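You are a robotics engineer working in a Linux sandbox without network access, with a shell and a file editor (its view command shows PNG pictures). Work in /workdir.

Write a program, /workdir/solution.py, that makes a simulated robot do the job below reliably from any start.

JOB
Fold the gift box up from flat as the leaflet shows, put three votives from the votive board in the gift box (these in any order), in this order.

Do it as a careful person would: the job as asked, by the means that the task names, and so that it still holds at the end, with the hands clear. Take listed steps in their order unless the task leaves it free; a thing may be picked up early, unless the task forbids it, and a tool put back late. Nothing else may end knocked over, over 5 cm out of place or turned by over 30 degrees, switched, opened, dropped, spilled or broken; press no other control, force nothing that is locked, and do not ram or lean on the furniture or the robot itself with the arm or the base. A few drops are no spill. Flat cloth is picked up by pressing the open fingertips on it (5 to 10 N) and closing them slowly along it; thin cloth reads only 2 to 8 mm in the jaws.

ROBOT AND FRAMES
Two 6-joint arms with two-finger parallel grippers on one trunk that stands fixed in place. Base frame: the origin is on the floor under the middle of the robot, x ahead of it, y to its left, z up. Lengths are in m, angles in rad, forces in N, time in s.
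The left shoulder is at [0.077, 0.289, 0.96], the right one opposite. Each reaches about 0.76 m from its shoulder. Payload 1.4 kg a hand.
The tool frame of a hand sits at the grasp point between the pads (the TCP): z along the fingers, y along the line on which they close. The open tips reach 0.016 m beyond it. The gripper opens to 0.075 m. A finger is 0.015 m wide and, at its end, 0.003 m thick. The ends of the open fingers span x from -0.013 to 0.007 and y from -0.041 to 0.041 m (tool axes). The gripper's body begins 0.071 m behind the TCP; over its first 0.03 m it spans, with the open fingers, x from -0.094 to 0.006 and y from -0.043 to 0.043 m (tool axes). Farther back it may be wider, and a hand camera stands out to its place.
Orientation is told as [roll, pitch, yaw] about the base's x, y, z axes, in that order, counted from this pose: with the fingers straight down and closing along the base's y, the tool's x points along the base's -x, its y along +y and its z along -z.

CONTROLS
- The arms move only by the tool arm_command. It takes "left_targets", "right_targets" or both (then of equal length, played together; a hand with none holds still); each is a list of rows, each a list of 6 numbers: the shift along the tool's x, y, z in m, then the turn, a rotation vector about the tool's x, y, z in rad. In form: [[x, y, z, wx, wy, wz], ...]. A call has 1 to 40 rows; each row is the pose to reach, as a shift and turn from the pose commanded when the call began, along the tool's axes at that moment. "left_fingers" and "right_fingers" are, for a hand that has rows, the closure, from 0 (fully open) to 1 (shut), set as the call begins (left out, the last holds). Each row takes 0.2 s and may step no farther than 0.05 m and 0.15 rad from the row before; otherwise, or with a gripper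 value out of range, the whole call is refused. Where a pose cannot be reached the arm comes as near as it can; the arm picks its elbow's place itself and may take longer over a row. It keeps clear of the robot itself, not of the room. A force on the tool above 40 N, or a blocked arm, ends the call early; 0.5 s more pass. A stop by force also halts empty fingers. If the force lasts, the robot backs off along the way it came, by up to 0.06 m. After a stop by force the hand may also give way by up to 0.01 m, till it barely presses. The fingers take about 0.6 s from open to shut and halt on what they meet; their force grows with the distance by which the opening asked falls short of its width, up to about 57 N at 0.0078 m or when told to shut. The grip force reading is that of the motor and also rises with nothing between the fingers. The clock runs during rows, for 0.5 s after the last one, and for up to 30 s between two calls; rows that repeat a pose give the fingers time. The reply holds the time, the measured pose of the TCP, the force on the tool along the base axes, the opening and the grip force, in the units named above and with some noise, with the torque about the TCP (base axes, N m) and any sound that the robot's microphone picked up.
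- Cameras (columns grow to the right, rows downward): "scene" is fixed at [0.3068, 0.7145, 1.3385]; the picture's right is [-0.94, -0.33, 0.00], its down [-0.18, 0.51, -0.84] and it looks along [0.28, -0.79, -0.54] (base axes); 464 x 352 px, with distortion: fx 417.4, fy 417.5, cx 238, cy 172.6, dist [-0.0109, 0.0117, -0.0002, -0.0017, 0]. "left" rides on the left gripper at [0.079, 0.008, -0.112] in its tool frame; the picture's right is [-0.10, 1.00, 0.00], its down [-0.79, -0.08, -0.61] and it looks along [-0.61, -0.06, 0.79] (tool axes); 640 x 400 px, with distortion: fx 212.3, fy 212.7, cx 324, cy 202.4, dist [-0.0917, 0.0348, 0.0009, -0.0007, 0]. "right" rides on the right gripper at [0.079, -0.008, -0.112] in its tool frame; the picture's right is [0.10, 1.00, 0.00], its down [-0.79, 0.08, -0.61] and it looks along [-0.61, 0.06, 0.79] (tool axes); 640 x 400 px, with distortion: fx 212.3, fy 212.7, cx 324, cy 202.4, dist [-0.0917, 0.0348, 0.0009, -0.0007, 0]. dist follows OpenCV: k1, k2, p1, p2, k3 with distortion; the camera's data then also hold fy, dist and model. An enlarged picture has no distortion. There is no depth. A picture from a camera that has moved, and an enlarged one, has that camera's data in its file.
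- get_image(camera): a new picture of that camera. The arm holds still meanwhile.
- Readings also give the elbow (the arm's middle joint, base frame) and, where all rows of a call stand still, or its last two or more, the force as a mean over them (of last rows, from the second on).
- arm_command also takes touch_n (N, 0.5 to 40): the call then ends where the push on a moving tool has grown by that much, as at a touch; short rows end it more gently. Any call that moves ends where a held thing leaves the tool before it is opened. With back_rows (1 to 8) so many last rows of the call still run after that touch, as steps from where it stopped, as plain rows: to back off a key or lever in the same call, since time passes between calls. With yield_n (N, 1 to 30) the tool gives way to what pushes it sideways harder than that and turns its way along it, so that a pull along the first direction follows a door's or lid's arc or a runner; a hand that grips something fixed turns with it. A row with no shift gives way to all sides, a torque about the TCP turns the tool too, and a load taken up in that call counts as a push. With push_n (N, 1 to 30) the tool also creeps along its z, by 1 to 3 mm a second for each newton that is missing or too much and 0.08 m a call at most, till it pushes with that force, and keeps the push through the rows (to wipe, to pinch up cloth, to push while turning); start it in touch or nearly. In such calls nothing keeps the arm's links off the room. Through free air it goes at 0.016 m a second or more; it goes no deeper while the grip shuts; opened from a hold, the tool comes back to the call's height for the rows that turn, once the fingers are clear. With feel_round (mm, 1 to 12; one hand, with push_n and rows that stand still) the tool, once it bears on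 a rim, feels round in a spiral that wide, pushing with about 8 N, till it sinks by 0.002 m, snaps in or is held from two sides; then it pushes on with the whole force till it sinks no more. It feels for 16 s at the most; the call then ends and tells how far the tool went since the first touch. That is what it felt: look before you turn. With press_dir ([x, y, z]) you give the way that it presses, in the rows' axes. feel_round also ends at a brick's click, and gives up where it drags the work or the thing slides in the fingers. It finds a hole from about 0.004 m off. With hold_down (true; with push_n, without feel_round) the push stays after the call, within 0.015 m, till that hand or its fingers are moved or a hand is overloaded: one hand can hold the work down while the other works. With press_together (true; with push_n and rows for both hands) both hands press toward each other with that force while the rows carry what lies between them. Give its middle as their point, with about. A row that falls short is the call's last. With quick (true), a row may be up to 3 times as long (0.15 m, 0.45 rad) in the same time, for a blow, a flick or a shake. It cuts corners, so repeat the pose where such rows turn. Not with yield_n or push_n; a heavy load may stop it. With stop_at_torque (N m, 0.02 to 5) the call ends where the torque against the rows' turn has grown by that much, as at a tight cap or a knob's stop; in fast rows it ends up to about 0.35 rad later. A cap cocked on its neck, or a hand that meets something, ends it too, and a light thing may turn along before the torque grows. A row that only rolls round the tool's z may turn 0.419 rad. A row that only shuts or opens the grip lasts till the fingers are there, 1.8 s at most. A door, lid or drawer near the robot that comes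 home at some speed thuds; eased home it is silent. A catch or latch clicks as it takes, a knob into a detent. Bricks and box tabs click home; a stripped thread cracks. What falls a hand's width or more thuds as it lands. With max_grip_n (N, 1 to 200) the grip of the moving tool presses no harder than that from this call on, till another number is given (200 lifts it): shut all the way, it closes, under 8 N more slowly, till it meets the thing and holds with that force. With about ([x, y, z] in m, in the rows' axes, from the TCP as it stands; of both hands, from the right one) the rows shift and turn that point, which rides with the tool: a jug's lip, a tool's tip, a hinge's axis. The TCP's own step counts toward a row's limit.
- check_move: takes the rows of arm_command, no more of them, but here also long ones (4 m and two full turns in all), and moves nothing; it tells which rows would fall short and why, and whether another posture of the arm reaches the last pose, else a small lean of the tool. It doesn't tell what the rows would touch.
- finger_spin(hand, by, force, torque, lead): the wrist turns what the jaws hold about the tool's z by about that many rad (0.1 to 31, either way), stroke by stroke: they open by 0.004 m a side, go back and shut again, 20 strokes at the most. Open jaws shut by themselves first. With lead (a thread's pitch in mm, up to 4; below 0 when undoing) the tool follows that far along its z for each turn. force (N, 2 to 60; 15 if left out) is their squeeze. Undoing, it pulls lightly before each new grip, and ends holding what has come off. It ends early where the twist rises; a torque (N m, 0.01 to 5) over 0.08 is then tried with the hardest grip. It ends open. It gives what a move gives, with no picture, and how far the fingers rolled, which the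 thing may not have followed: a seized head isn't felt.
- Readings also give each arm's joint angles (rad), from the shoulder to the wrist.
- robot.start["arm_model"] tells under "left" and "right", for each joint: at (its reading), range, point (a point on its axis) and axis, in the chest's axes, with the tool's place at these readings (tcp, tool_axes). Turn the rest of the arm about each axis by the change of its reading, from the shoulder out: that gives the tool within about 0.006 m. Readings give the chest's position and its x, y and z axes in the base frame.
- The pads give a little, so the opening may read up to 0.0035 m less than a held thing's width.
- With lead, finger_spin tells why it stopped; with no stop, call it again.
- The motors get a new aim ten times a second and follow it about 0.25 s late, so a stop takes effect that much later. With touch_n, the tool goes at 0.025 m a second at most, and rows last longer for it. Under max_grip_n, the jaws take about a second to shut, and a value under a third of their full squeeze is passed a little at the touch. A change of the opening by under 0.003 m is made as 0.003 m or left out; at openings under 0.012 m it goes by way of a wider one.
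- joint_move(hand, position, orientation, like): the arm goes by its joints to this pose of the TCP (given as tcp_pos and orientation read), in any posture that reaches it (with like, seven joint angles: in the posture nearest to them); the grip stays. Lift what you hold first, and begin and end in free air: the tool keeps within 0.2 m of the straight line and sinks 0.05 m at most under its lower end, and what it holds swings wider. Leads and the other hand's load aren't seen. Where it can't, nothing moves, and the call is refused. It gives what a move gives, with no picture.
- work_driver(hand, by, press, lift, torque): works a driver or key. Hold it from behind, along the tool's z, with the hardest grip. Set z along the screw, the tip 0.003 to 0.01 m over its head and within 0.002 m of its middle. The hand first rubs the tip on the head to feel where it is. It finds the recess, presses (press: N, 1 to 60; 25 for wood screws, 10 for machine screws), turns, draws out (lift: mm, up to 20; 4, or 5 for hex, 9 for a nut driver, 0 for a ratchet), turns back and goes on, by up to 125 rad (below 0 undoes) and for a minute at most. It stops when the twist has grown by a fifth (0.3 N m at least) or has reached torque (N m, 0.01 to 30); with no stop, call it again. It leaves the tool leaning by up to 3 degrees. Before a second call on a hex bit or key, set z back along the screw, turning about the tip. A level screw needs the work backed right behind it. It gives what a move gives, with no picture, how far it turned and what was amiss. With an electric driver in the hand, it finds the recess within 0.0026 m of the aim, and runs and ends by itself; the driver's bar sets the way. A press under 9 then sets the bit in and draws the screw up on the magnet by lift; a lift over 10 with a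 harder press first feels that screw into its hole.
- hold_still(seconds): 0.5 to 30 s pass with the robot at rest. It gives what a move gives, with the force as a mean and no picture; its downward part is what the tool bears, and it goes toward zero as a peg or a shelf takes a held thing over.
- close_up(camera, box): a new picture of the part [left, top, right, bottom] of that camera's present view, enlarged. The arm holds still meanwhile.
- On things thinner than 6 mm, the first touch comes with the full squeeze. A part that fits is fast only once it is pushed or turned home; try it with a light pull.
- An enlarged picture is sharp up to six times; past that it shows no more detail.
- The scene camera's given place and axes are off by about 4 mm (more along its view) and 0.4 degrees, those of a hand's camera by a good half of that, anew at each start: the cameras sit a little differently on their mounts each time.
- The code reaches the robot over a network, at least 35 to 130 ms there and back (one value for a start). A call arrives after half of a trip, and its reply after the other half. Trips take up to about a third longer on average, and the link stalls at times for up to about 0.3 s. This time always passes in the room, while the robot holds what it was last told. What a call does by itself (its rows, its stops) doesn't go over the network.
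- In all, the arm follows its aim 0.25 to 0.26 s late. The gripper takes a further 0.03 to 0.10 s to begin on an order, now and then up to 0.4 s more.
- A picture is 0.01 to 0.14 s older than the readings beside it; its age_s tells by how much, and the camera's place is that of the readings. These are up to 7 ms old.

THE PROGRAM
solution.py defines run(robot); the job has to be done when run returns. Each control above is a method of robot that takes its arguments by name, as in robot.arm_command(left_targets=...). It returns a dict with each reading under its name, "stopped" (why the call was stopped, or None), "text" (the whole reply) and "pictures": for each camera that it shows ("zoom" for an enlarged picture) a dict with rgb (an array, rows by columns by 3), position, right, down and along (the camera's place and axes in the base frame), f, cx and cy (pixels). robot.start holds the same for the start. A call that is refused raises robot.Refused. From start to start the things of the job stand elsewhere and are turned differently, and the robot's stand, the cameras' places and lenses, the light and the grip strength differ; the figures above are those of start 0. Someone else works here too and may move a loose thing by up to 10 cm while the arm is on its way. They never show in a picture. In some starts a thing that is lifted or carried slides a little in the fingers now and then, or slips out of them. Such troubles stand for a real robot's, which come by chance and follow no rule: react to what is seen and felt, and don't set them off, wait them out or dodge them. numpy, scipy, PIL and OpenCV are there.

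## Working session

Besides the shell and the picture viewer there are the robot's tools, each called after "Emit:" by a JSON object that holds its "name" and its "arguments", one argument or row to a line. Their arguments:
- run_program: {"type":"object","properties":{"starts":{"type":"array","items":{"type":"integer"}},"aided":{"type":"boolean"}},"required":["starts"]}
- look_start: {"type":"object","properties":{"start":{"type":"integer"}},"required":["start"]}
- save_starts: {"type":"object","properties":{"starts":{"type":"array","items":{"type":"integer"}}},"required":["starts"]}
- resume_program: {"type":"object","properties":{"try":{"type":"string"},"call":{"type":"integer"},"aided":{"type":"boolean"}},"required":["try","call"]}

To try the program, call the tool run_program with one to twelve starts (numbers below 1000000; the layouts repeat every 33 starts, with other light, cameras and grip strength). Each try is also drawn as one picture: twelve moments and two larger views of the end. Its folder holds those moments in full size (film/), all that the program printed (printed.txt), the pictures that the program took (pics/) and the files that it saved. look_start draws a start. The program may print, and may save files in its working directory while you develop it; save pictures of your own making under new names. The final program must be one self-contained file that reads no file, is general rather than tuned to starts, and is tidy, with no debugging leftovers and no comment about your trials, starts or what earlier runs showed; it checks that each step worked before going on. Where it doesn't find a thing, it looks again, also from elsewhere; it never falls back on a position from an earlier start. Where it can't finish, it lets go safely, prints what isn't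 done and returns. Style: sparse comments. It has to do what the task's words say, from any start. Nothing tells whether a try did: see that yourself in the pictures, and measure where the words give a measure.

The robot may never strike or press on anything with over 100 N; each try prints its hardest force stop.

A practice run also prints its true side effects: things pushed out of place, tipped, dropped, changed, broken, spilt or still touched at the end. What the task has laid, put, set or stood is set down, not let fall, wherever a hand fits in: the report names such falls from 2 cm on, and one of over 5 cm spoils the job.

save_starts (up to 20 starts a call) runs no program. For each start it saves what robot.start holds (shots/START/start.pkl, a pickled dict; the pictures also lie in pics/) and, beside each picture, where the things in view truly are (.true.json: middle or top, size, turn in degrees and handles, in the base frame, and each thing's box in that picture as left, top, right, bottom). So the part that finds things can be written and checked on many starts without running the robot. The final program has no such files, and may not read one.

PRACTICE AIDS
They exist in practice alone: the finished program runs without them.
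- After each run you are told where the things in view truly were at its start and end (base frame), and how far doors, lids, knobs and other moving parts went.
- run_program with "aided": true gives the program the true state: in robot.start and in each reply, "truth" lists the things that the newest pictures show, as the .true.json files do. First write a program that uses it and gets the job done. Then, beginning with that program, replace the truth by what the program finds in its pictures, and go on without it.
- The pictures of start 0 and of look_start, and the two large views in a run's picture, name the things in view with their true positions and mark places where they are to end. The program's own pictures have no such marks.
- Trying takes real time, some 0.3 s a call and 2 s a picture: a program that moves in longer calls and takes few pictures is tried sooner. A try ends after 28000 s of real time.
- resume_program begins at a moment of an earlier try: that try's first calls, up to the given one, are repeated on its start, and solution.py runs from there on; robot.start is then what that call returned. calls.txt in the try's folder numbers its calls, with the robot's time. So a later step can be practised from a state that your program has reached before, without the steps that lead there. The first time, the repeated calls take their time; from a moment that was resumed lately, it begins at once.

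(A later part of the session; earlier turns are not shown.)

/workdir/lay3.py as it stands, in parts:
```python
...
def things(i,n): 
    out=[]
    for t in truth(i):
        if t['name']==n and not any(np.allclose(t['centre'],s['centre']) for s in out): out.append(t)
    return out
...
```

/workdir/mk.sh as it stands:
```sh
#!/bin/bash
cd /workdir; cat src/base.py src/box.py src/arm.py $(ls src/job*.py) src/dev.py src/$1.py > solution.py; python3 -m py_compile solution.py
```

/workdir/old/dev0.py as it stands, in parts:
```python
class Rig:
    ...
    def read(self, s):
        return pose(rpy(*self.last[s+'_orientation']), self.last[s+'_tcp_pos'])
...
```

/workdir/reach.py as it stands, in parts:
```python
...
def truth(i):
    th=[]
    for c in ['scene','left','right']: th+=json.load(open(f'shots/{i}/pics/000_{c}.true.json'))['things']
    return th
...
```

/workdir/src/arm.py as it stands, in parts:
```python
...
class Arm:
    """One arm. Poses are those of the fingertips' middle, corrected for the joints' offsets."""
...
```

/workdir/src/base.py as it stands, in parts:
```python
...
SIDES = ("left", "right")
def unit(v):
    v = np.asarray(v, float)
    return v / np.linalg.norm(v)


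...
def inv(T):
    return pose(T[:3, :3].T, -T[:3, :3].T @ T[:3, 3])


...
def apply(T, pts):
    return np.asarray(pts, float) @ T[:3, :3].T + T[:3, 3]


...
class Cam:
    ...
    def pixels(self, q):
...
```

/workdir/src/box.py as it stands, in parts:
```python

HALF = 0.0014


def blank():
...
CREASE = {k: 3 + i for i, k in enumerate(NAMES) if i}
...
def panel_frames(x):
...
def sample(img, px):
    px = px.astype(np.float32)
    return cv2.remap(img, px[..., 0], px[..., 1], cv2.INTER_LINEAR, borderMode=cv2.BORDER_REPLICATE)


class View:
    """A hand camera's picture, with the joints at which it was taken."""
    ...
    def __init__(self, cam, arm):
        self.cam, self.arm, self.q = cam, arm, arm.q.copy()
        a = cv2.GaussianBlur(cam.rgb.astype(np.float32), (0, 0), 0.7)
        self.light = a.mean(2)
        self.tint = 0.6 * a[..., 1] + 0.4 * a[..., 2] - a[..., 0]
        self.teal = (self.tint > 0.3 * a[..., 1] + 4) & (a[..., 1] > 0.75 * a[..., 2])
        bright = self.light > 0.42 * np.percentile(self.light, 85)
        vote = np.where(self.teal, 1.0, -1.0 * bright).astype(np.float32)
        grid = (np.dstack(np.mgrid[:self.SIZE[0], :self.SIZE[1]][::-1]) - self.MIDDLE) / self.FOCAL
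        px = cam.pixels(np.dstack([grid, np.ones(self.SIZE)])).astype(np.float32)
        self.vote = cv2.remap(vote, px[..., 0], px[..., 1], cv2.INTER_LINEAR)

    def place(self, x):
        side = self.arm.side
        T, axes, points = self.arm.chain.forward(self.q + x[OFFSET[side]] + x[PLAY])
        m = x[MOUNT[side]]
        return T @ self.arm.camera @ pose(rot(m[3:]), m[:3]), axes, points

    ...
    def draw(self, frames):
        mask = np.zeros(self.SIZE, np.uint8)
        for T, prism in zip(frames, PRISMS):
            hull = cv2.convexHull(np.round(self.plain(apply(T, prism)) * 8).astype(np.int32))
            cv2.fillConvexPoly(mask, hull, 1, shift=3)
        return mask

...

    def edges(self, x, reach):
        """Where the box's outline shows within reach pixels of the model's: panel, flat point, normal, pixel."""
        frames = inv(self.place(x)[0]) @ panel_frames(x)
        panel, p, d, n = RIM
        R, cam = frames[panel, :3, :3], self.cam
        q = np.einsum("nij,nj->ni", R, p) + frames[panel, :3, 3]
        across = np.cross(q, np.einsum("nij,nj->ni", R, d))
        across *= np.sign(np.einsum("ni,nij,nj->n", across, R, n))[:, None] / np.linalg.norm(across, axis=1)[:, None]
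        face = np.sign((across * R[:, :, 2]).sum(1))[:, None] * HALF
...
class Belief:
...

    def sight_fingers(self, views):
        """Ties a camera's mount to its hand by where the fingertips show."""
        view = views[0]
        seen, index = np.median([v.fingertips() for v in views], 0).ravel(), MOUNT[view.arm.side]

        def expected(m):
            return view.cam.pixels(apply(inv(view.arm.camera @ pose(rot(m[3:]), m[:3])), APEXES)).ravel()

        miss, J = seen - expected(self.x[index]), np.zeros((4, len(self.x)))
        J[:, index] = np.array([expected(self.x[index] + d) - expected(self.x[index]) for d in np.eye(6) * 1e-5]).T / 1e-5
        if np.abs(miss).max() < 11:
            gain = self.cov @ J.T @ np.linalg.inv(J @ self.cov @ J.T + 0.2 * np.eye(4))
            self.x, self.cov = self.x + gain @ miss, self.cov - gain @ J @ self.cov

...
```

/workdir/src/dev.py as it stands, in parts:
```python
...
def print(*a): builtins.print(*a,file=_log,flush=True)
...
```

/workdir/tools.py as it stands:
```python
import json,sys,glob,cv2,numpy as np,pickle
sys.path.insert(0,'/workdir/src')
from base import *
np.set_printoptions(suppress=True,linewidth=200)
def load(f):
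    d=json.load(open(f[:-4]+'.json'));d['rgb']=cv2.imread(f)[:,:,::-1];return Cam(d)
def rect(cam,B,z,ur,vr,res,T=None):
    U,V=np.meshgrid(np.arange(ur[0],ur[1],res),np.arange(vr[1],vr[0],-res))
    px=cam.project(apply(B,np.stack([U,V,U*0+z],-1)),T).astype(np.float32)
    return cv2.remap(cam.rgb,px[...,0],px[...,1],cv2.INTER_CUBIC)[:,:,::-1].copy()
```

```bash
cd /workdir; cat reach.py lay3.py plan.py plan2.py; cat runs/069*/log.txt runs/070*/log.txt; cat shots/12/pics/000_scene.true.json | head -c 2500
```

```text
from tools import *
st=pickle.load(open('shots/0/start.pkl','rb'))
ch={s:Chain(st['arm_model'][s],np.array(st['chest position'])) for s in SIDES}
q0={s:np.array(st[s+'_joint angles'])[ch[s].keep] for s in SIDES}
def hand(B,p,head,lean=0,side=0):
    R=rot([0,0,np.radians(head)])@rot([np.radians(side),0,0])@rot([0,-np.radians(lean),0])@DOWN
    return B@pose(R,np.array(p)/1000)
def truth(i):
    th=[]
    for c in ['scene','left','right']: th+=json.load(open(f'shots/{i}/pics/000_{c}.true.json'))['things']
    return th
def tb(i):
    b=[t for t in truth(i) if t['name']=='gift box'][0]
    y=b['yaw'] if b['yaw']<0 else b['yaw']-180
    return pose(rot([0,0,np.radians(y)]),[b['centre'][0],b['centre'][1],0.74]),y
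def ok(s,T,q=None):
    q,e=ch[s].solve(T@pose(p=(0,0,-.016)),q0[s] if q is None else q,0.08)
    return e<5e-4 and q[2]<np.radians(135),q
if __name__=='__main__':
  print(np.degrees(ch['left'].range).round())
  for i in range(33):
    B,y=tb(i);out=[]
    for lean in (0,10,20,30):
        best=(-9,0)
        for u in (-85,-40,0,40,85):
            q=None;m=-9
            for al in range(3,-43,-5):
                o,q=ok('left',hand(B,(u,-42,3),0,lean,al)@pose(p=(0,-.033,0)),q)
                if not o: break
                m=-al
            if m>best[0]: best=(m,u)
        out.append(best)
    print(i,B[:2,3].round(2),y,out)
from reach import *
src=''.join(open(f'src/{f}.py').read() for f in('base','box','arm'));exec(src)
def rectpts(t):
    s=t['size'];a=np.radians(t['yaw']);c=np.array(t['centre'][:2])
    P=np.array([(i*s[0]/2,j*s[1]/2) for i,j in((1,1),(1,-1),(-1,-1),(-1,1))])@np.array([[np.cos(a),np.sin(a)],[-np.sin(a),np.cos(a)]])+c
    return P
def things(i,n): 
    out=[]
    for t in truth(i):
        if t['name']==n and not any(np.allclose(t['centre'],s['centre']) for s in out): out.append(t)
    return out
OUT=np.vstack([o for _,_,_,o in PANELS.values()])
if __name__=='__main__':
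  print(things(0,'mailing box'),things(0,'votive board'),set(t['name'] for t in truth(0) if not t['name'].startswith('gift')))
  ims=[]
  for i in range(33):
    B,y=tb(i);P=apply(B,OUT)[:,:2]
    im=np.full((260,420,3),255,np.uint8);f=lambda p:np.round(np.c_[(0.75-p[:,1])*330,(0.95-p[:,0])*330]).astype(np.int32)
    for _,_,_,o in PANELS.values(): cv2.polylines(im,[f(apply(B,o))],True,(128,128,0))
    for n,c in(('mailing box',(0,100,200)),('votive board',(0,0,0)),('leaflet',(200,200,200))):
        for t in things(i,n)[:1]: cv2.polylines(im,[f(rectpts(t))],True,c)
    for t in things(i,'votive'): cv2.circle(im,tuple(f(np.array([t['centre']]))[0].tolist()),8,(128,0,128))
    for s in(.3,-.3): cv2.circle(im,tuple(f(np.array([[.06,s]]))[0].tolist()),int(.465*330),(200,255,200))
    cv2.putText(im,f'{i} {B[0,3]:.2f} {B[1,3]:.2f} {y:.0f}',(5,20),0,.6,(0,0,255),2);ims.append(cv2.copyMakeBorder(im[:230,20:400],0,1,0,1,cv2.BORDER_CONSTANT))
  ims+=[ims[0]*0]*2
  cv2.imwrite('v/a.png',np.vstack([np.hstack(ims[k:k+5]) for k in range(0,35,5)]))
from lay3 import *
exec(''.join(open(f'src/{f}.py').read() for f in('base','box','arm','job')))
class Rb:
    start=st
g=Job(Rb());box=g.box;box.x[2]=.742
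LA,RA=g.arms[L],g.arms[R]
def share(arm,T,force,at=(0,0,0)):
    q=arm.joints_for(T)
    if q is None or q[2]<0.5: return 0
    Tt,axes,points=arm.chain.forward(q)
    give=np.cross(axes,apply(Tt,TIP+np.array(at))-points)@force/STIFFNESS
    return min(0.125/np.linalg.norm(give@np.cross(axes,Tt[:3,3]-points)),0.43/np.linalg.norm(give@axes))
def stroke_share(s,along,lean,roll):
    name=('wall',s);inner=-s;K=g.crease(name,along);out=[]
    for t in(3,-roll-3):
        T=by_finger(hand(K,(0,16,3),90-90*inner,lean,inner*t),inner,68)
        out.append(share(LA,T,K[:3,1]*3.5-UP*28,(0,inner*.6*.068,0)))
    return min(out)
def best(s,roll=27):
    return max((round(stroke_share(s,-s*u,lean,roll),2),u,lean) for u in(-85,-65,-40,0,40) for lean in(-6,3,10,18))
if __name__=='__main__':
    for i in range(33):
        B,y=tb(i);box.x[PLACE]=B[0,3],B[1,3],np.radians(y);edge=apply(B,OUT)[:,0].min()
        s=f'{i} {B[0,3]:.2f} {B[1,3]:.2f} {y:.0f} e{edge:.2f} front {best(-1)}'
        if best(-1)[0]<1: s+=f' r22 {best(-1,22)}'
        for yaw in(-62,-50):
            box.x[PLACE]=max(edge+.075,.37),B[1,3],np.radians(yaw);s+=f' | back{yaw} {best(1)}'
        print(s)
from plan import *
def ear_pose(B,s,deg,z=14,gap=0,e=-1):
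    c,n=np.cos(np.radians(deg)),np.sin(np.radians(deg));out,on=np.array([e*c,-s*n]),np.array([-e*n,-s*c])
    T=hand(np.eye(4),np.r_[np.array([e*99.8,s*56.5])+40*out-(4+gap)*on,z],180)
    return B@pose(rot(np.cross(np.r_[on,0],UP)*.28)@T[:3,:3],T[:3,3])
def marg(arm,poses):
    m=999
    for T in poses:
        q=arm.joints_for(T)
        if q is None: return -1
        m=min(m,np.degrees(q[2]))
    return int(m)
def check():
    B=box.frame;K=g.crease(('outer',-1),15)
    at=lambda r,z,gam,w:by_finger(hand(K,(0,-r,z),180,0,-gam),-1,w)
    ears=marg(LA,[ear_pose(B,s,d,z,gp) for s in(-1,1) for d,z,gp in((-40,70,16),(-40,14,16),(45,14,0),(165,14,0))])
    flap=marg(LA,[at(126,60,30,0),at(98,5,30,0),at(55,72,30,0),at(3,76,30,44),at(-22,19,0,23)])
    r=[marg(RA,[hand(B,(u,-57,z),180,lean) for z in(90,18,58)]) for u,lean in((45,25),(45,33),(60,42),(75,50))]
    return ears,flap,r
seen=set()
for i in range(33):
    B,y=tb(i);edge=apply(B,OUT)[:,0].min();x=max(edge+.075,.37)
    if i not in(0,2,5,6,7,9,11,12,13,14,18,21,23,26,27,30): continue
    s=f'{i} x{x:.2f} y{B[1,3]:.2f}'
    for yaw in(-80,-90,-100,-110):
        box.x[PLACE]=x,B[1,3],np.radians(yaw);s+=f' | {yaw} %d %d %s'%check()
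    print(s)
-22,47: +[-100.4 -26.4 24.5] -[-66.6 -26.4 36.8] al -19.9 w 36.0 N 1 F [0 2 0] bw=86 fw=91 lbe=89 lfe=89 liw=31 low=88 lwt=95 box 0.383 0.181 -96
-22,45: +[-97.8 -25.8 29.3] -[-69.3 -25.8 34.2] al -9.9 w 29.0 N 1 F [0 1 2] bw=86 fw=91 lbe=89 lfe=89 liw=38 low=88 lwt=98 box 0.383 0.181 -96
-22,36: +[-96.9 -26.0 27.9] -[-70.7 -25.9 30.9] al -6.5 w 26.4 N 2 F [-1  1  4] bw=86 fw=91 lbe=90 lfe=89 liw=45 low=88 lwt=98 box 0.383 0.181 -96
-22,27: +[-97.5 -25.9 23.3] -[-71.1 -25.8 25.3] al -4.4 w 26.4 N 2 F [-1  0  4] bw=86 fw=91 lbe=90 lfe=90 liw=50 low=89 lwt=98 box 0.383 0.181 -96
-21,18: +[-96.9 -25.1 19.3] -[-74.1 -25.1 19.7] al -1.0 w 22.8 N 2 F [-1 -1  4] bw=86 fw=91 lbe=90 lfe=90 liw=60 low=89 lwt=98 box 0.383 0.181 -96
CHECK over call 372
w19: +[-98.1 -25.0 17.6] -[-77.5 -24.9 17.9] al -0.8 w 20.6 N 14 F [0 1 6] bw=86 fw=91 lbe=90 lfe=90 liw=70 low=89 lwt=92 box 0.383 0.181 -96
  TEXT stopped in row 3 (left hand): the held thing left the tool; the commanded pose is now the measured one
w15: +[-98.8 -23.6 14.1] -[-83.7 -23.5 14.2] al -0.4 w 15.1 N 0 F [0 0 0] bw=86 fw=91 lbe=90 lfe=90 liw=105 low=90 lwt=70 box 0.383 0.181 -96
w11: +[-97.9 -23.5 14.8] -[-89.0 -23.4 14.8] al -0.2 w 8.9 N 24 F [ 1 -2 -5] bw=86 fw=91 lbe=90 lfe=90 liw=107 low=90 lwt=74 box 0.383 0.181 -96
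w10: +[-97.8 -23.2 14.9] -[-89.2 -23.1 14.9] al -0.2 w 8.6 N 37 F [ 1 -1 -6] bw=86 fw=91 lbe=90 lfe=90 liw=107 low=90 lwt=73 box 0.384 0.181 -96
w10: +[-97.9 -22.6 15.2] -[-89.3 -22.6 15.2] al -0.2 w 8.6 N 37 F [ 1 -1 -6] bw=86 fw=91 lbe=90 lfe=90 liw=107 low=90 lwt=73 box 0.384 0.181 -96
CHECK shut call 378
loose: +[-105.5 -19.9 27.3] -[-85.8 -20.0 27.3] al 0.0 w 19.7 N 0 F [ 0  0 -1] bw=86 fw=90 lbe=90 lfe=90 liw=102 low=90 lwt=77 box 0.384 0.181 -96
['stopped', 'text', 'time', 'left_tcp_pos', 'left_orientation', 'left_wrist_force', 'left_moment', 'left_opening', 'left_grip_force', 'left_joint angles', 'left_elbow', 'right_tcp_pos', 'right_orientation', 'right_wrist_force', 'right_moment', 'right_opening', 'right_grip_force', 'right_joint angles', 'right_elbow', 'chest position', 'chest axes', 'stops so far', '2.60 times; it has an f, cx and cy of its own', 'truth', 'pictures', 'arm_model']
2.60 times; it has an f, cx and cy of its own
loose: +[-109.8 -19.6 17.2] -[-80.3 -19.7 17.1] al 0.2 w 29.5 N 0 F [0 0 0] bw=86 fw=90 lbe=90 lfe=90 liw=102 low=90 lwt=77 box 0.384 0.181 -96
up: +[-111.0 -16.6 81.0] -[-81.5 -16.7 81.0] al 0.1 w 29.5 N 0 F [ 0  0 -1] bw=86 fw=90 lbe=90 lfe=90 liw=102 low=90 lwt=77 box 0.384 0.181 -96
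[0.3794 0.2855 0.838 ] [0.38414596 0.28843861 0.84446753]
time: 540.5
left_tcp_pos: [0.3776, 0.285, 0.8384]
left_orientation: [0.002, 0.056, -0.085]
left_wrist_force: [-0.7, 1.0, -0.4]
left_moment: [0.0, 0.01, 0.0]
left_opening: 0.0295
left_grip_force: 0.1
left_joint angles: [0.054, 0.515, 0.0, 1.765, 0.918, 1.574, -0.031]
left_elbow: [0.2101, 0.292, 1.19]
right_tcp_pos: [0.313, 0.1368, 0.767]
right_orientation: [0.054, -0.564, 1.421]
right_wrist_force: [0.7, 0.7, 19.8]
right_moment: [0.19, 0.04, -0.07]
right_opening: 0.0022
right_grip_force: 53.5
right_joint angles: [0.986, 0.838, 0.0, 1.566, 0.237, 1.293, -0.379]
right_elbow: [0.1791, -0.12, 1.1369]
chest position: [-0.0003, -0.0001, 0.9601]
chest axes: [[1.0, 0.0, 0.0002], [0.0, 1.0, 0.0001], [-0.0002, -0.0001, 1.0]]
stops so far: 2, the hardest at 48 N
[-0.0018 -0.0005  0.0004]
over: +[-94.9 13.7 75.6] -[-95.2 -15.8 75.7] al -0.2 w 29.5 N 0 F [ 0  0 -3] bw=86 fw=90 lbe=90 lfe=90 liw=101 low=90 lwt=78 box 0.384 0.181 -96
touch: +[-94.7 15.1 57.4] -[-94.7 -14.4 57.4] al 0.1 w 29.5 N 0 F [-1  0  2] bw=86 fw=90 lbe=90 lfe=90 liw=100 low=90 lwt=79 box 0.384 0.181 -96
  TEXT heard: click, click
p8: +[-93.8 15.0 55.4] -[-93.7 -14.5 55.4] al -0.0 w 29.5 N 0 F [0 0 9] bw=88 fw=90 lbe=90 lfe=90 liw=97 low=90 lwt=82 box 0.384 0.181 -96
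p15: +[-93.0 14.4 54.4] -[-92.9 -15.1 54.5] al -0.1 w 29.5 N 0 F [ 0  0 17] bw=88 fw=90 lbe=90 lfe=90 liw=93 low=90 lwt=88 box 0.384 0.181 -96
p22: +[-93.5 11.5 52.6] -[-93.4 -18.0 52.9] al -0.5 w 29.5 N 0 F [ 1 -1 24] bw=88 fw=90 lbe=90 lfe=90 liw=92 low=90 lwt=88 box 0.384 0.181 -96
p28: +[-93.2 9.3 48.8] -[-93.1 -20.2 49.4] al -1.2 w 29.5 N 0 F [ 1  0 29] bw=88 fw=90 lbe=90 lfe=90 liw=91 low=90 lwt=89 box 0.384 0.181 -96
time: 551.5
left_tcp_pos: [0.3891, 0.284, 0.8051]
left_orientation: [-0.063, 0.005, -1.651]
left_wrist_force: [0.2, -0.6, 29.4]
left_moment: [-0.11, -0.27, -0.05]
left_opening: 0.0295
left_grip_force: 0.0
left_joint angles: [0.182, 0.483, 0.0, 1.96, 0.761, 1.571, -1.47]
left_elbow: [0.2001, 0.2739, 1.1941]
right_tcp_pos: [0.3136, 0.1373, 0.7671]
right_orientation: [0.049, -0.565, 1.423]
right_wrist_force: [0.6, 1.0, 17.6]
right_moment: [-0.02, 0.09, -0.05]
right_opening: 0.0022
right_grip_force: 53.1
right_joint angles: [0.988, 0.838, 0.0, 1.566, 0.234, 1.297, -0.379]
right_elbow: [0.1791, -0.12, 1.1369]
left joints allow a turn about the tool's z of: [0.524, -3.665]
right joints allow a turn about the tool's z of: [2.443, -1.571]
chest position: [-0.0006, -0.0003, 0.9601]
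chest axes: [[1.0, 0.0, 0.0006], [0.0, 1.0, 0.0003], [-0.0006, -0.0003, 1.0]]
stops so far: 2, the hardest at 48 N
off: +[-95.0 12.3 86.4] -[-94.9 -17.2 86.5] al -0.3 w 29.5 N 0 F [ 0  0 -1] bw=88 fw=90 lbe=90 lfe=90 liw=91 low=90 lwt=88 box 0.384 0.181 -96
CHECK end1 call 392
{"time_s": 0.0, "things": [{"name": "gift box", "centre": [0.442, 0.194, 0.741], "size": [0.206, 0.113, 0.003], "yaw": -88.0, "tilt": 0, "foot_top_z": [0.74, 0.743], "box": [189, 181, 263, 247]}, {"name": "votive", "centre": [0.404, -0.104, 0.769], "size": [0.046, 0.046, 0.046], "yaw": -88.0, "tilt": 0, "foot_top_z": [0.746, 0.792], "box": [290, 136, 296, 156]}, {"name": "gift box inside", "top": [0.446, 0.194, 0.743], "size": [0.162, 0.086], "yaw": -88.0}, {"name": "votive", "centre": [0.578, -0.098, 0.769], "size": [0.046, 0.046, 0.046], "yaw": -88.0, "tilt": 0, "foot_top_z": [0.746, 0.792], "box": [228, 119, 243, 140]}, {"name": "votive", "centre": [0.491, -0.101, 0.769], "size": [0.046, 0.046, 0.046], "yaw": -88.0, "tilt": 0, "foot_top_z": [0.746, 0.792], "box": [254, 134, 268, 148]}, {"name": "gift box front wall", "centre": [0.359, 0.191, 0.741], "moves": "turns", "axis": [-0.04, 1.0, 0.0], "pivot": [0.385, 0.192, 0.741], "now": -0.0, "shut_open": [90.0, 0.0], "box": [229, 194, 280, 254]}, {"name": "gift box right front ear", "centre": [0.365, 0.066, 0.741], "handles": [[0.37, 0.047, 0.741]], "moves": "turns", "axis": [-1.0, -0.04, 0.0], "pivot": [0.362, 0.091, 0.741], "now": -0.0, "shut_open": [90.0, 0.0], "box": [264, 183, 283, 200]}, {"name": "gift box left front ear", "centre": [0.355, 0.315, 0.741], "handles": [[0.358, 0.335, 0.741]], "moves": "turns", "axis": [1.0, 0.04, 0.0], "pivot": [0.354, 0.29, 0.741], "now": -0.0, "shut_open": [90.0, 0.0], "box": [221, 247, 248, 267]}, {"name": "gift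 box right outer wall", "centre": [0.447, 0.064, 0.741], "moves": "turns", "axis": [-1.0, -0.04, 0.0], "pivot": [0.446, 0.091, 0.741], "now": 0.0, "shut_open": [90.0, 0.0], "box": [226, 169, 271, 194]}, {"name": "gift box right wall top", "centre": [0.449, 0.034, 0.741], "moves": "turns", "axis": [-1.0, -0.04, 0.0], "pivot": [0.448, 0.038, 0.741], "now": -0.0, "shut_open": [90.0, 0.0], "box": [236, 168, 270, 182]}, {"name": "gift box left outer wall", "centre": [0.436, 0.324, 0.741], "moves": "turns", "axis": [1.0, 0.04, 0.0], "pivot": [0.438, 0.297, 0.741], "now": 0.0, "shut_open": [90.0, 0.0], "box": [176, 231, 229, 263]}, {"name": "gift box right inner wall", "centre": [0.45, 0.005, 0.741], "handles": [[0.451, -0.013, 0.741]], "moves": "turns", "axis": [-1.0, -0.04, 0.0], "pivot": [0.449, 0.031, 0.741], "now": -0.0, "shut_open": [90.0, 0.0], "box": [237, 158, 277, 180]}, {"name": "gift box left wall top", "centre": [0.435, 0.354, 0.741], "moves": "turns", "
```

View /workdir/start0/pics/000_scene.png

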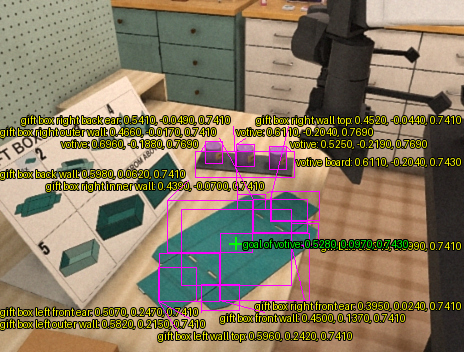

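```bash
cd /workdir; python3 lay3.py; python3 - <<'E'
from lay3 import *
print(things(0,'leaflet'),things(5,'leaflet'))
import json
print(set(t['name'] for i in range(33) for t in truth(i) if not t['name'].startswith('gift')))
E
tail -30 runs/070*/printed.txt; ls runs/070*
```

```text
[] [{'name': 'votive board', 'centre': [0.611, -0.204, 0.743], 'size': [0.09, 0.26, 0.006], 'yaw': -80.0, 'tilt': 0, 'foot_top_z': [0.74, 0.746], 'box': [195, 151, 294, 177]}] {'votive board', 'votive'}
[] []
{'votive board', 'votive'}
calls.txt
ck_end1.pkl
film
film.png
log.txt
pics
printed.txt
solution.py
```

View /workdir/v/a.png

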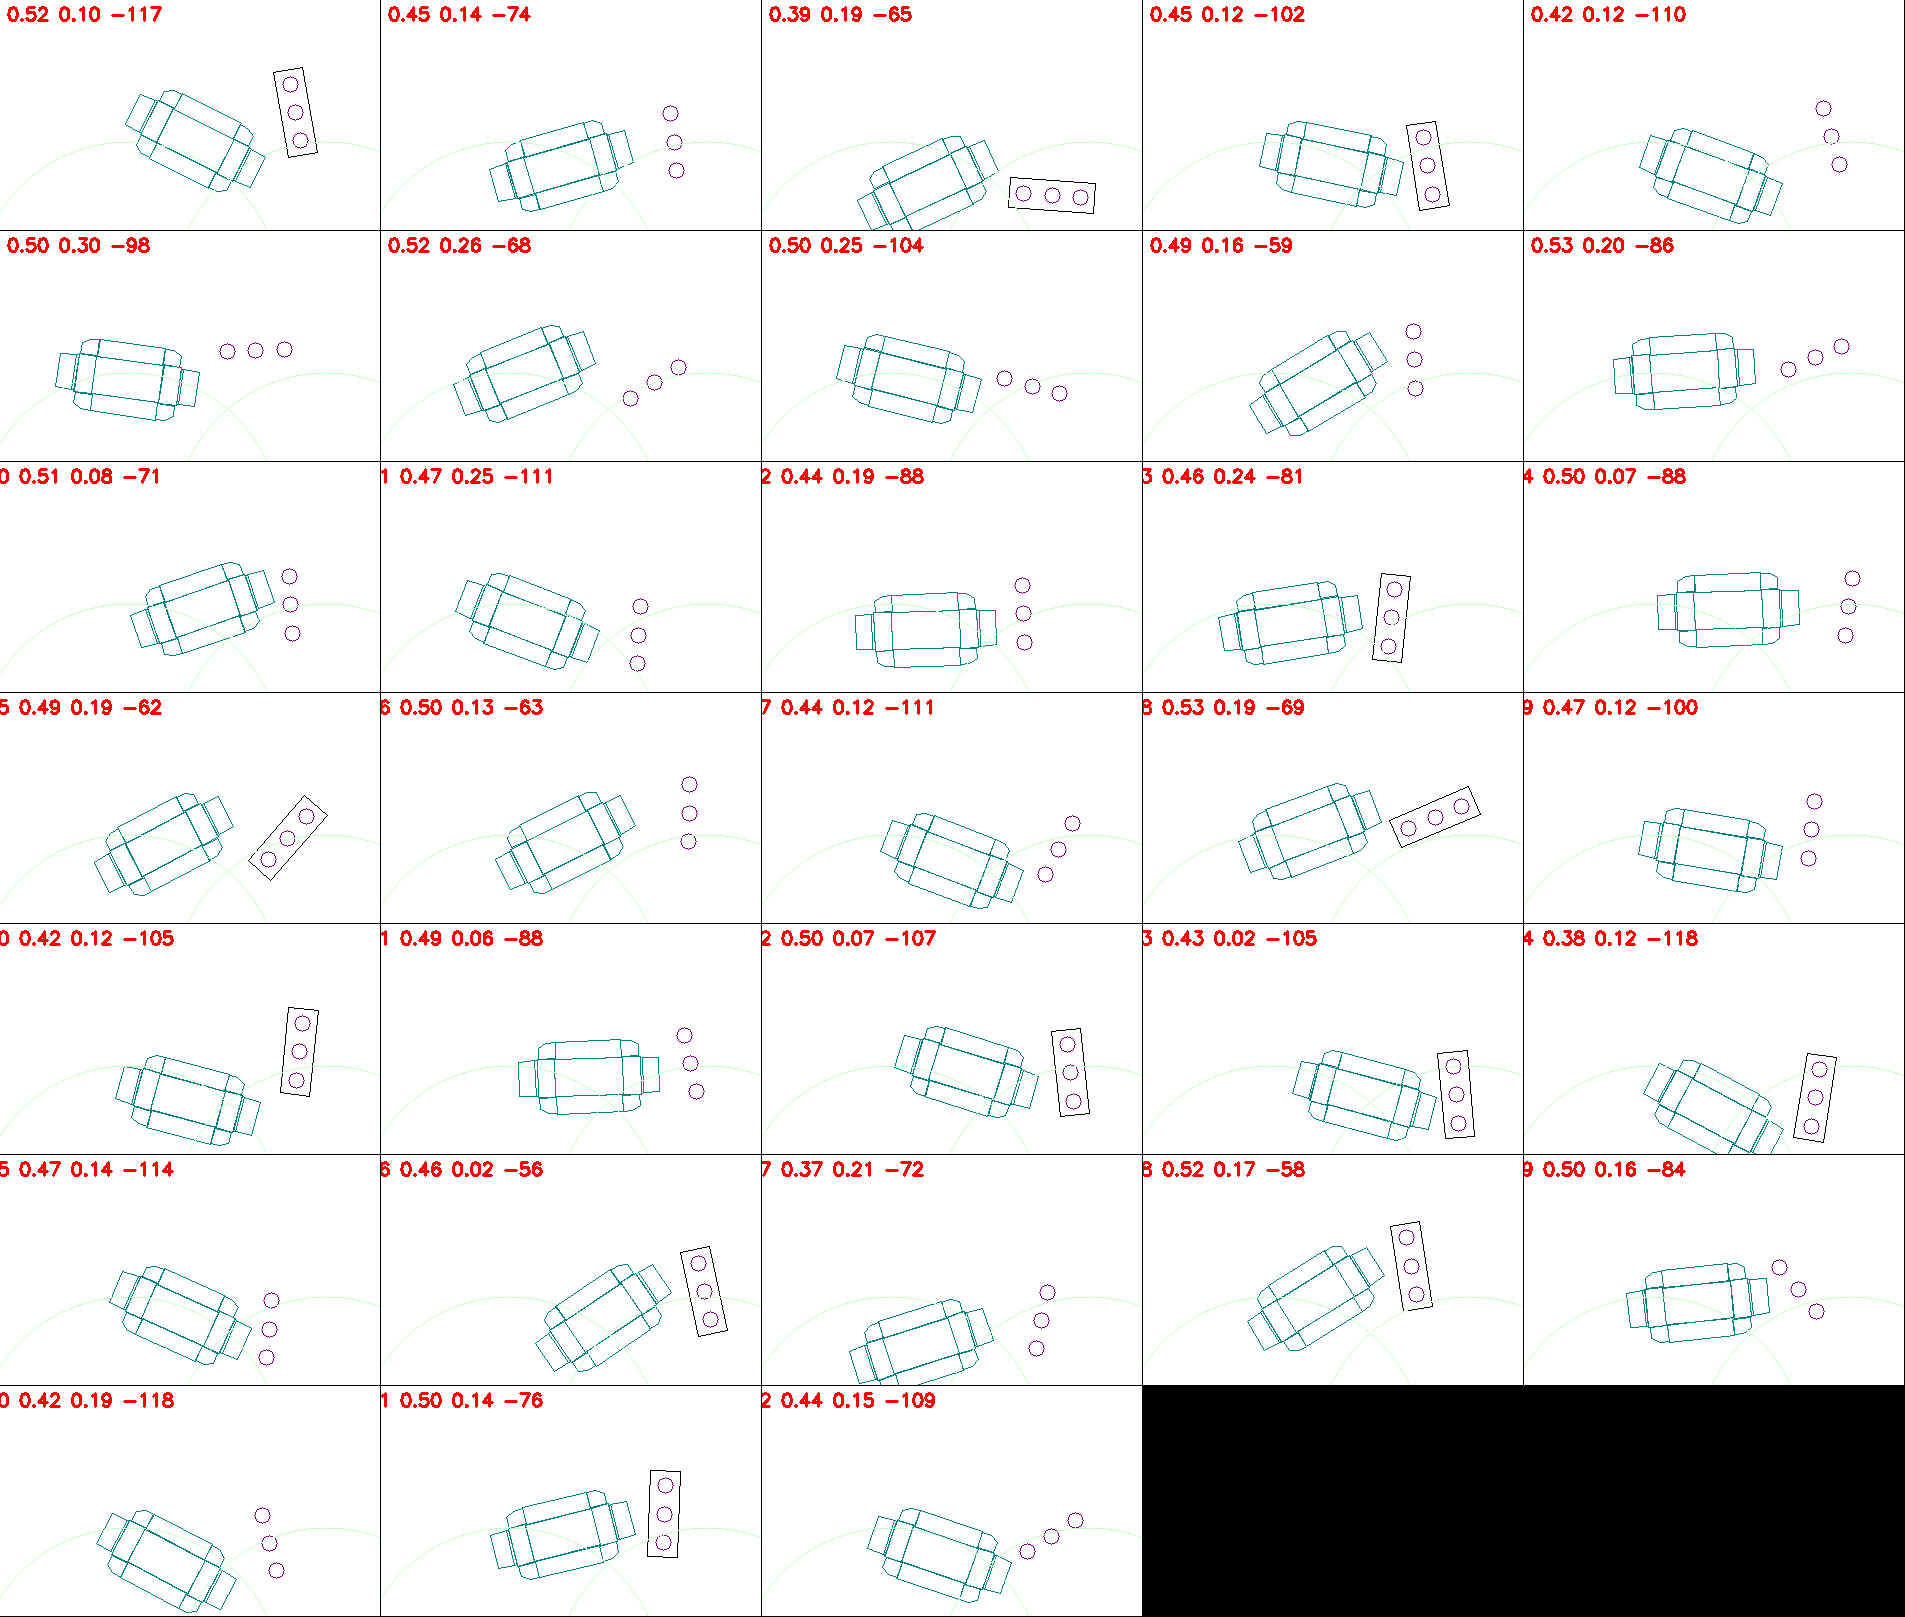

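```bash
cd /workdir; python3 - <<'E'
import cv2,numpy as np
ims=[cv2.imread(f'shots/{i}/pics/000_right.png')[20:260,120:520] for i in (3,9,12,17,23,27)]
cv2.imwrite('v/a.png',np.vstack([np.hstack(ims[:3]),np.hstack(ims[3:])]))
E
```

```text
(no output)
```

View /workdir/v/a.png

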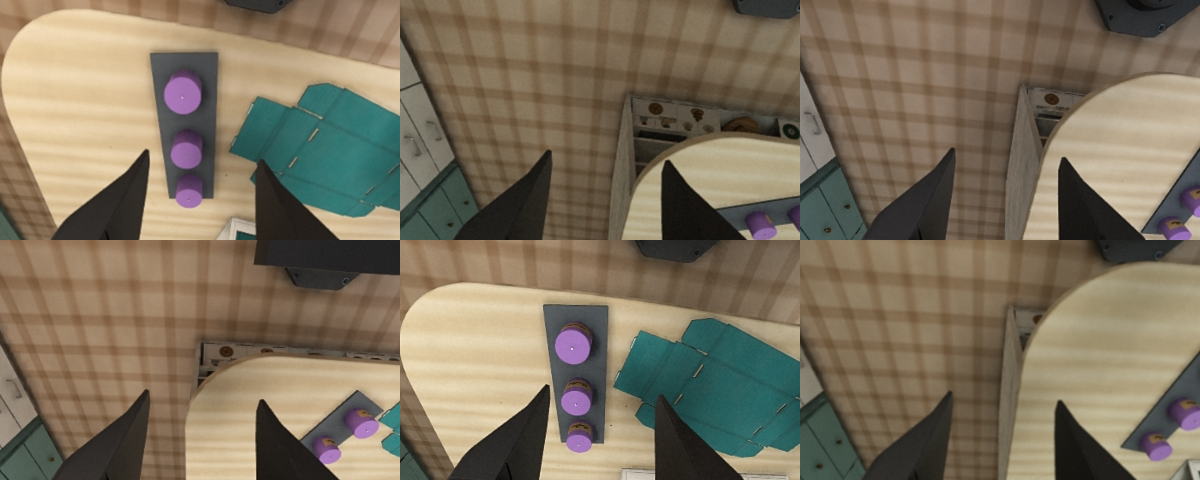

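```bash
cd /workdir; mkdir -p old/v2; cp src/*.py old/v2/; mv src/e*.py src/flat.py old/v2/; python3 - <<'E'
import re
s=open('src/box.py').read()
s=s.replace('''HALF = 0.0014
''','''HALF = 0.0014
VOTIVE_RADIUS, VOTIVE_HEIGHT, BOARD_HEIGHT = 0.023, 0.046, 0.006
''')
s=s.replace('''        bright = self.light > 0.42''','''        self.purple = (np.minimum(a[..., 0], a[..., 2]) - a[..., 1]) / (a[..., 1] + 15)
        bright = self.light > 0.42''')
s=s.replace('''    def edges(self, x, reach):''','''    def stray(self, x):
        """The share of the model's silhouette that shows something bright other than card."""
        votes = self.vote[self.draw(inv(self.place(x)[0]) @ panel_frames(x)) > 0]
        return (votes < -0.5).sum() / max((np.abs(votes) > 0.5).sum(), 1)

    def votives(self, x, top):
        """Middles of the purple discs at the height top."""
        C, cam = self.place(x)[0], self.cam

        def purple(xy):
            q = apply(inv(C), np.dstack([xy, np.full(xy.shape[:2], top)]))
            px = cam.pixels(q)
            seen = (np.abs(q[..., :2]) < 1.9 * q[..., 2:]).all(2) & (px > 0).all(2) & (px < (cam.w - 1, cam.h - 1)).all(2)
            return sample(self.purple, px) * seen

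        grid = np.dstack(np.mgrid[0.15:0.9:0.002, -0.55:0.6:0.002])
        disc = cv2.getStructuringElement(cv2.MORPH_ELLIPSE, (21, 21)).astype(np.float32)
        left = grid[cv2.filter2D((purple(grid) > 0.12).astype(np.float32), -1, disc / disc.sum()) > 0.9]
        found = []
        while len(left):
            p = left[np.linalg.norm(left - C[:2, 3], axis=1).argmax()]
            away = unit(p - C[:2, 3])
            angles = np.arctan2(away[1], away[0]) + np.linspace(-1.5, 1.5, 25)
            rays, radii = np.c_[np.cos(angles), np.sin(angles)], np.arange(0.008, 0.038, 0.0005)
            for _ in range(3):
                profile = purple(p + rays[:, None] * radii[:, None])
                miss = radii[(profile < 0.45 * np.median(profile[:, :8])).argmax(1)] - VOTIVE_RADIUS
                weight = 1 / (1 + (miss / 0.004) ** 2)
                p = p + np.linalg.lstsq(rays * weight[:, None], miss * weight, rcond=None)[0]
            flank = np.linalg.norm(p - C[:2, 3]) * VOTIVE_HEIGHT / (C[2, 3] - top + VOTIVE_HEIGHT)
            behind = np.clip((p - left) @ away, 0, max(flank - 0.025, 0))
            left = left[np.linalg.norm(left - p + behind[:, None] * away, axis=1) > 0.036]
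            found.append(p)
        return found

    def edges(self, x, reach):''')
s=s.replace('''    def sight_fingers(self, views):''','''    def swap_ends(self):
        """Names the panels as they lie after half a turn."""
        order = np.arange(len(self.x))
        for name, i in CREASE.items():
            order[i] = CREASE[name[:1] + tuple(-k for k in name[1:])]
        self.x, self.cov = self.x[order], self.cov[np.ix_(order, order)]
        self.x[3] += np.pi

    def sight_fingers(self, views):''')
open('src/box.py','w').write(s)
E
cat > vt.py <<'E'
from lay3 import *
exec(''.join(open(f'src/{f}.py').read() for f in('base','box','arm')))
import time
for i in range(33):
    st=pickle.load(open(f'shots/{i}/start.pkl','rb'));out=''
    T=np.array([t['centre'][:2] for t in things(i,'votive')])
    for s in SIDES:
        a=Arm(s,st);v=View(Cam(st['pictures'][s]),a);f=v.votives(np.zeros(46),.792)
        out+=f' | {s[0]} '+' '.join(str(((p-T[np.linalg.norm(T-p,axis=1).argmin()])*1e3).round().astype(int)) for p in f)
    print(i,out)
E
python3 vt.py
```

```text
0  | l [-19  -4] | r [4 7] [7 4]
1  | l [-33  16] [-26  17] | r [-15  -1] [-11   0] [-8  1]
2  | l [-15  26] [-16  16] [-15  12] | r [18 -3] [6 2] [13  0]
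3  | l [-27  18] [-19  13] [-13   8] | r [-10  -7] [-5 -3] [-5  2]
4  | l [-13  25] | r [-19  -7] [-10  -2]
5  | l [  0 -17] | r [-16 -31] [-17 -24]
6  | l [ 6 -6] [ 7 -8] [ 5 -8] | r [17  5] [11 -1] [ 5 -6]
7  | l [-6  4] [-7  4] [-7  4] | r [29 -2] [25  2] [20 -3]
8  | l [16 11] | r [27 25] [32 17] [-52   5]
9  | l  | r [ 9 47] [ 2 32]
10  | l [ 18 -31] | r [ 13 -12] [19  4]
11  | l [ 6 -6] [  6 -11] [  5 -16] | r [-17  -7] [-12  -2] [-8  2]
12  | l [-9 24] [-5 18] | r [13 -5] [12 -4] [11 -6]
13  | l [-3 17] [2 4] | r [ 4 13] [ 7 12] [ 2 14]
14  | l [-36   8] [-28   4] | r 
15  | l [ 1 21] [ 6 11] [6 6] | r [21 12] [15 11] [10 10]
16  | l [-40  32] | r 
17  | l [-33  21] [-21  17] [-17  16] | r [-14  11] [-18  10]
18  | l [-38   6] [-31  -2] [-23  -5] | r [ 5 -5] [ 8 -2]
19  | l [-38  25] [-28  22] | r [-20 -35] [-18 -40]
20  | l [38  2] | r [11 13] [18 13] [ 9 15]
21  | l [  5 -17] | r [-11  46] [-7 54]
22  | l [ 18 -40] [ 13 -43] | r [-20   3] [-11   0] [-7 -4]
23  | l [ 13 -35] [  6 -28] | r [-18   5] [-12   5] [-9  6]
24  | l [ 27 -20] [ 22 -20] [ 17 -21] | r [-14 -11] [-9 -4] [-8  3]
25  | l [7 3] [5 8] [ 4 11] | r [ 14 -13] [16 -4] [17  1]
26  | l [ 54 -50] | r [34 20] [-33   4] [-19   4]
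27  | l [-23  39] [-12  31] [-6 22] | r [-19 -24] [-13 -25] [ -8 -25]
28  | l [  9 -21] | r [-2 -1] [ 4 -1] [7 0]
29  | l [  7 -36] | r 
30  | l [-8 18] [-6 20] [-3 23] | r [  0 -18] [  2 -17] [  4 -15]
31  | l [ 16 -23] | r [29  2] [-42   7] [27 10]
32  | l [ 15 -22] [ 14 -21] [ 12 -17] | r [-11  20] [-8 19]
```

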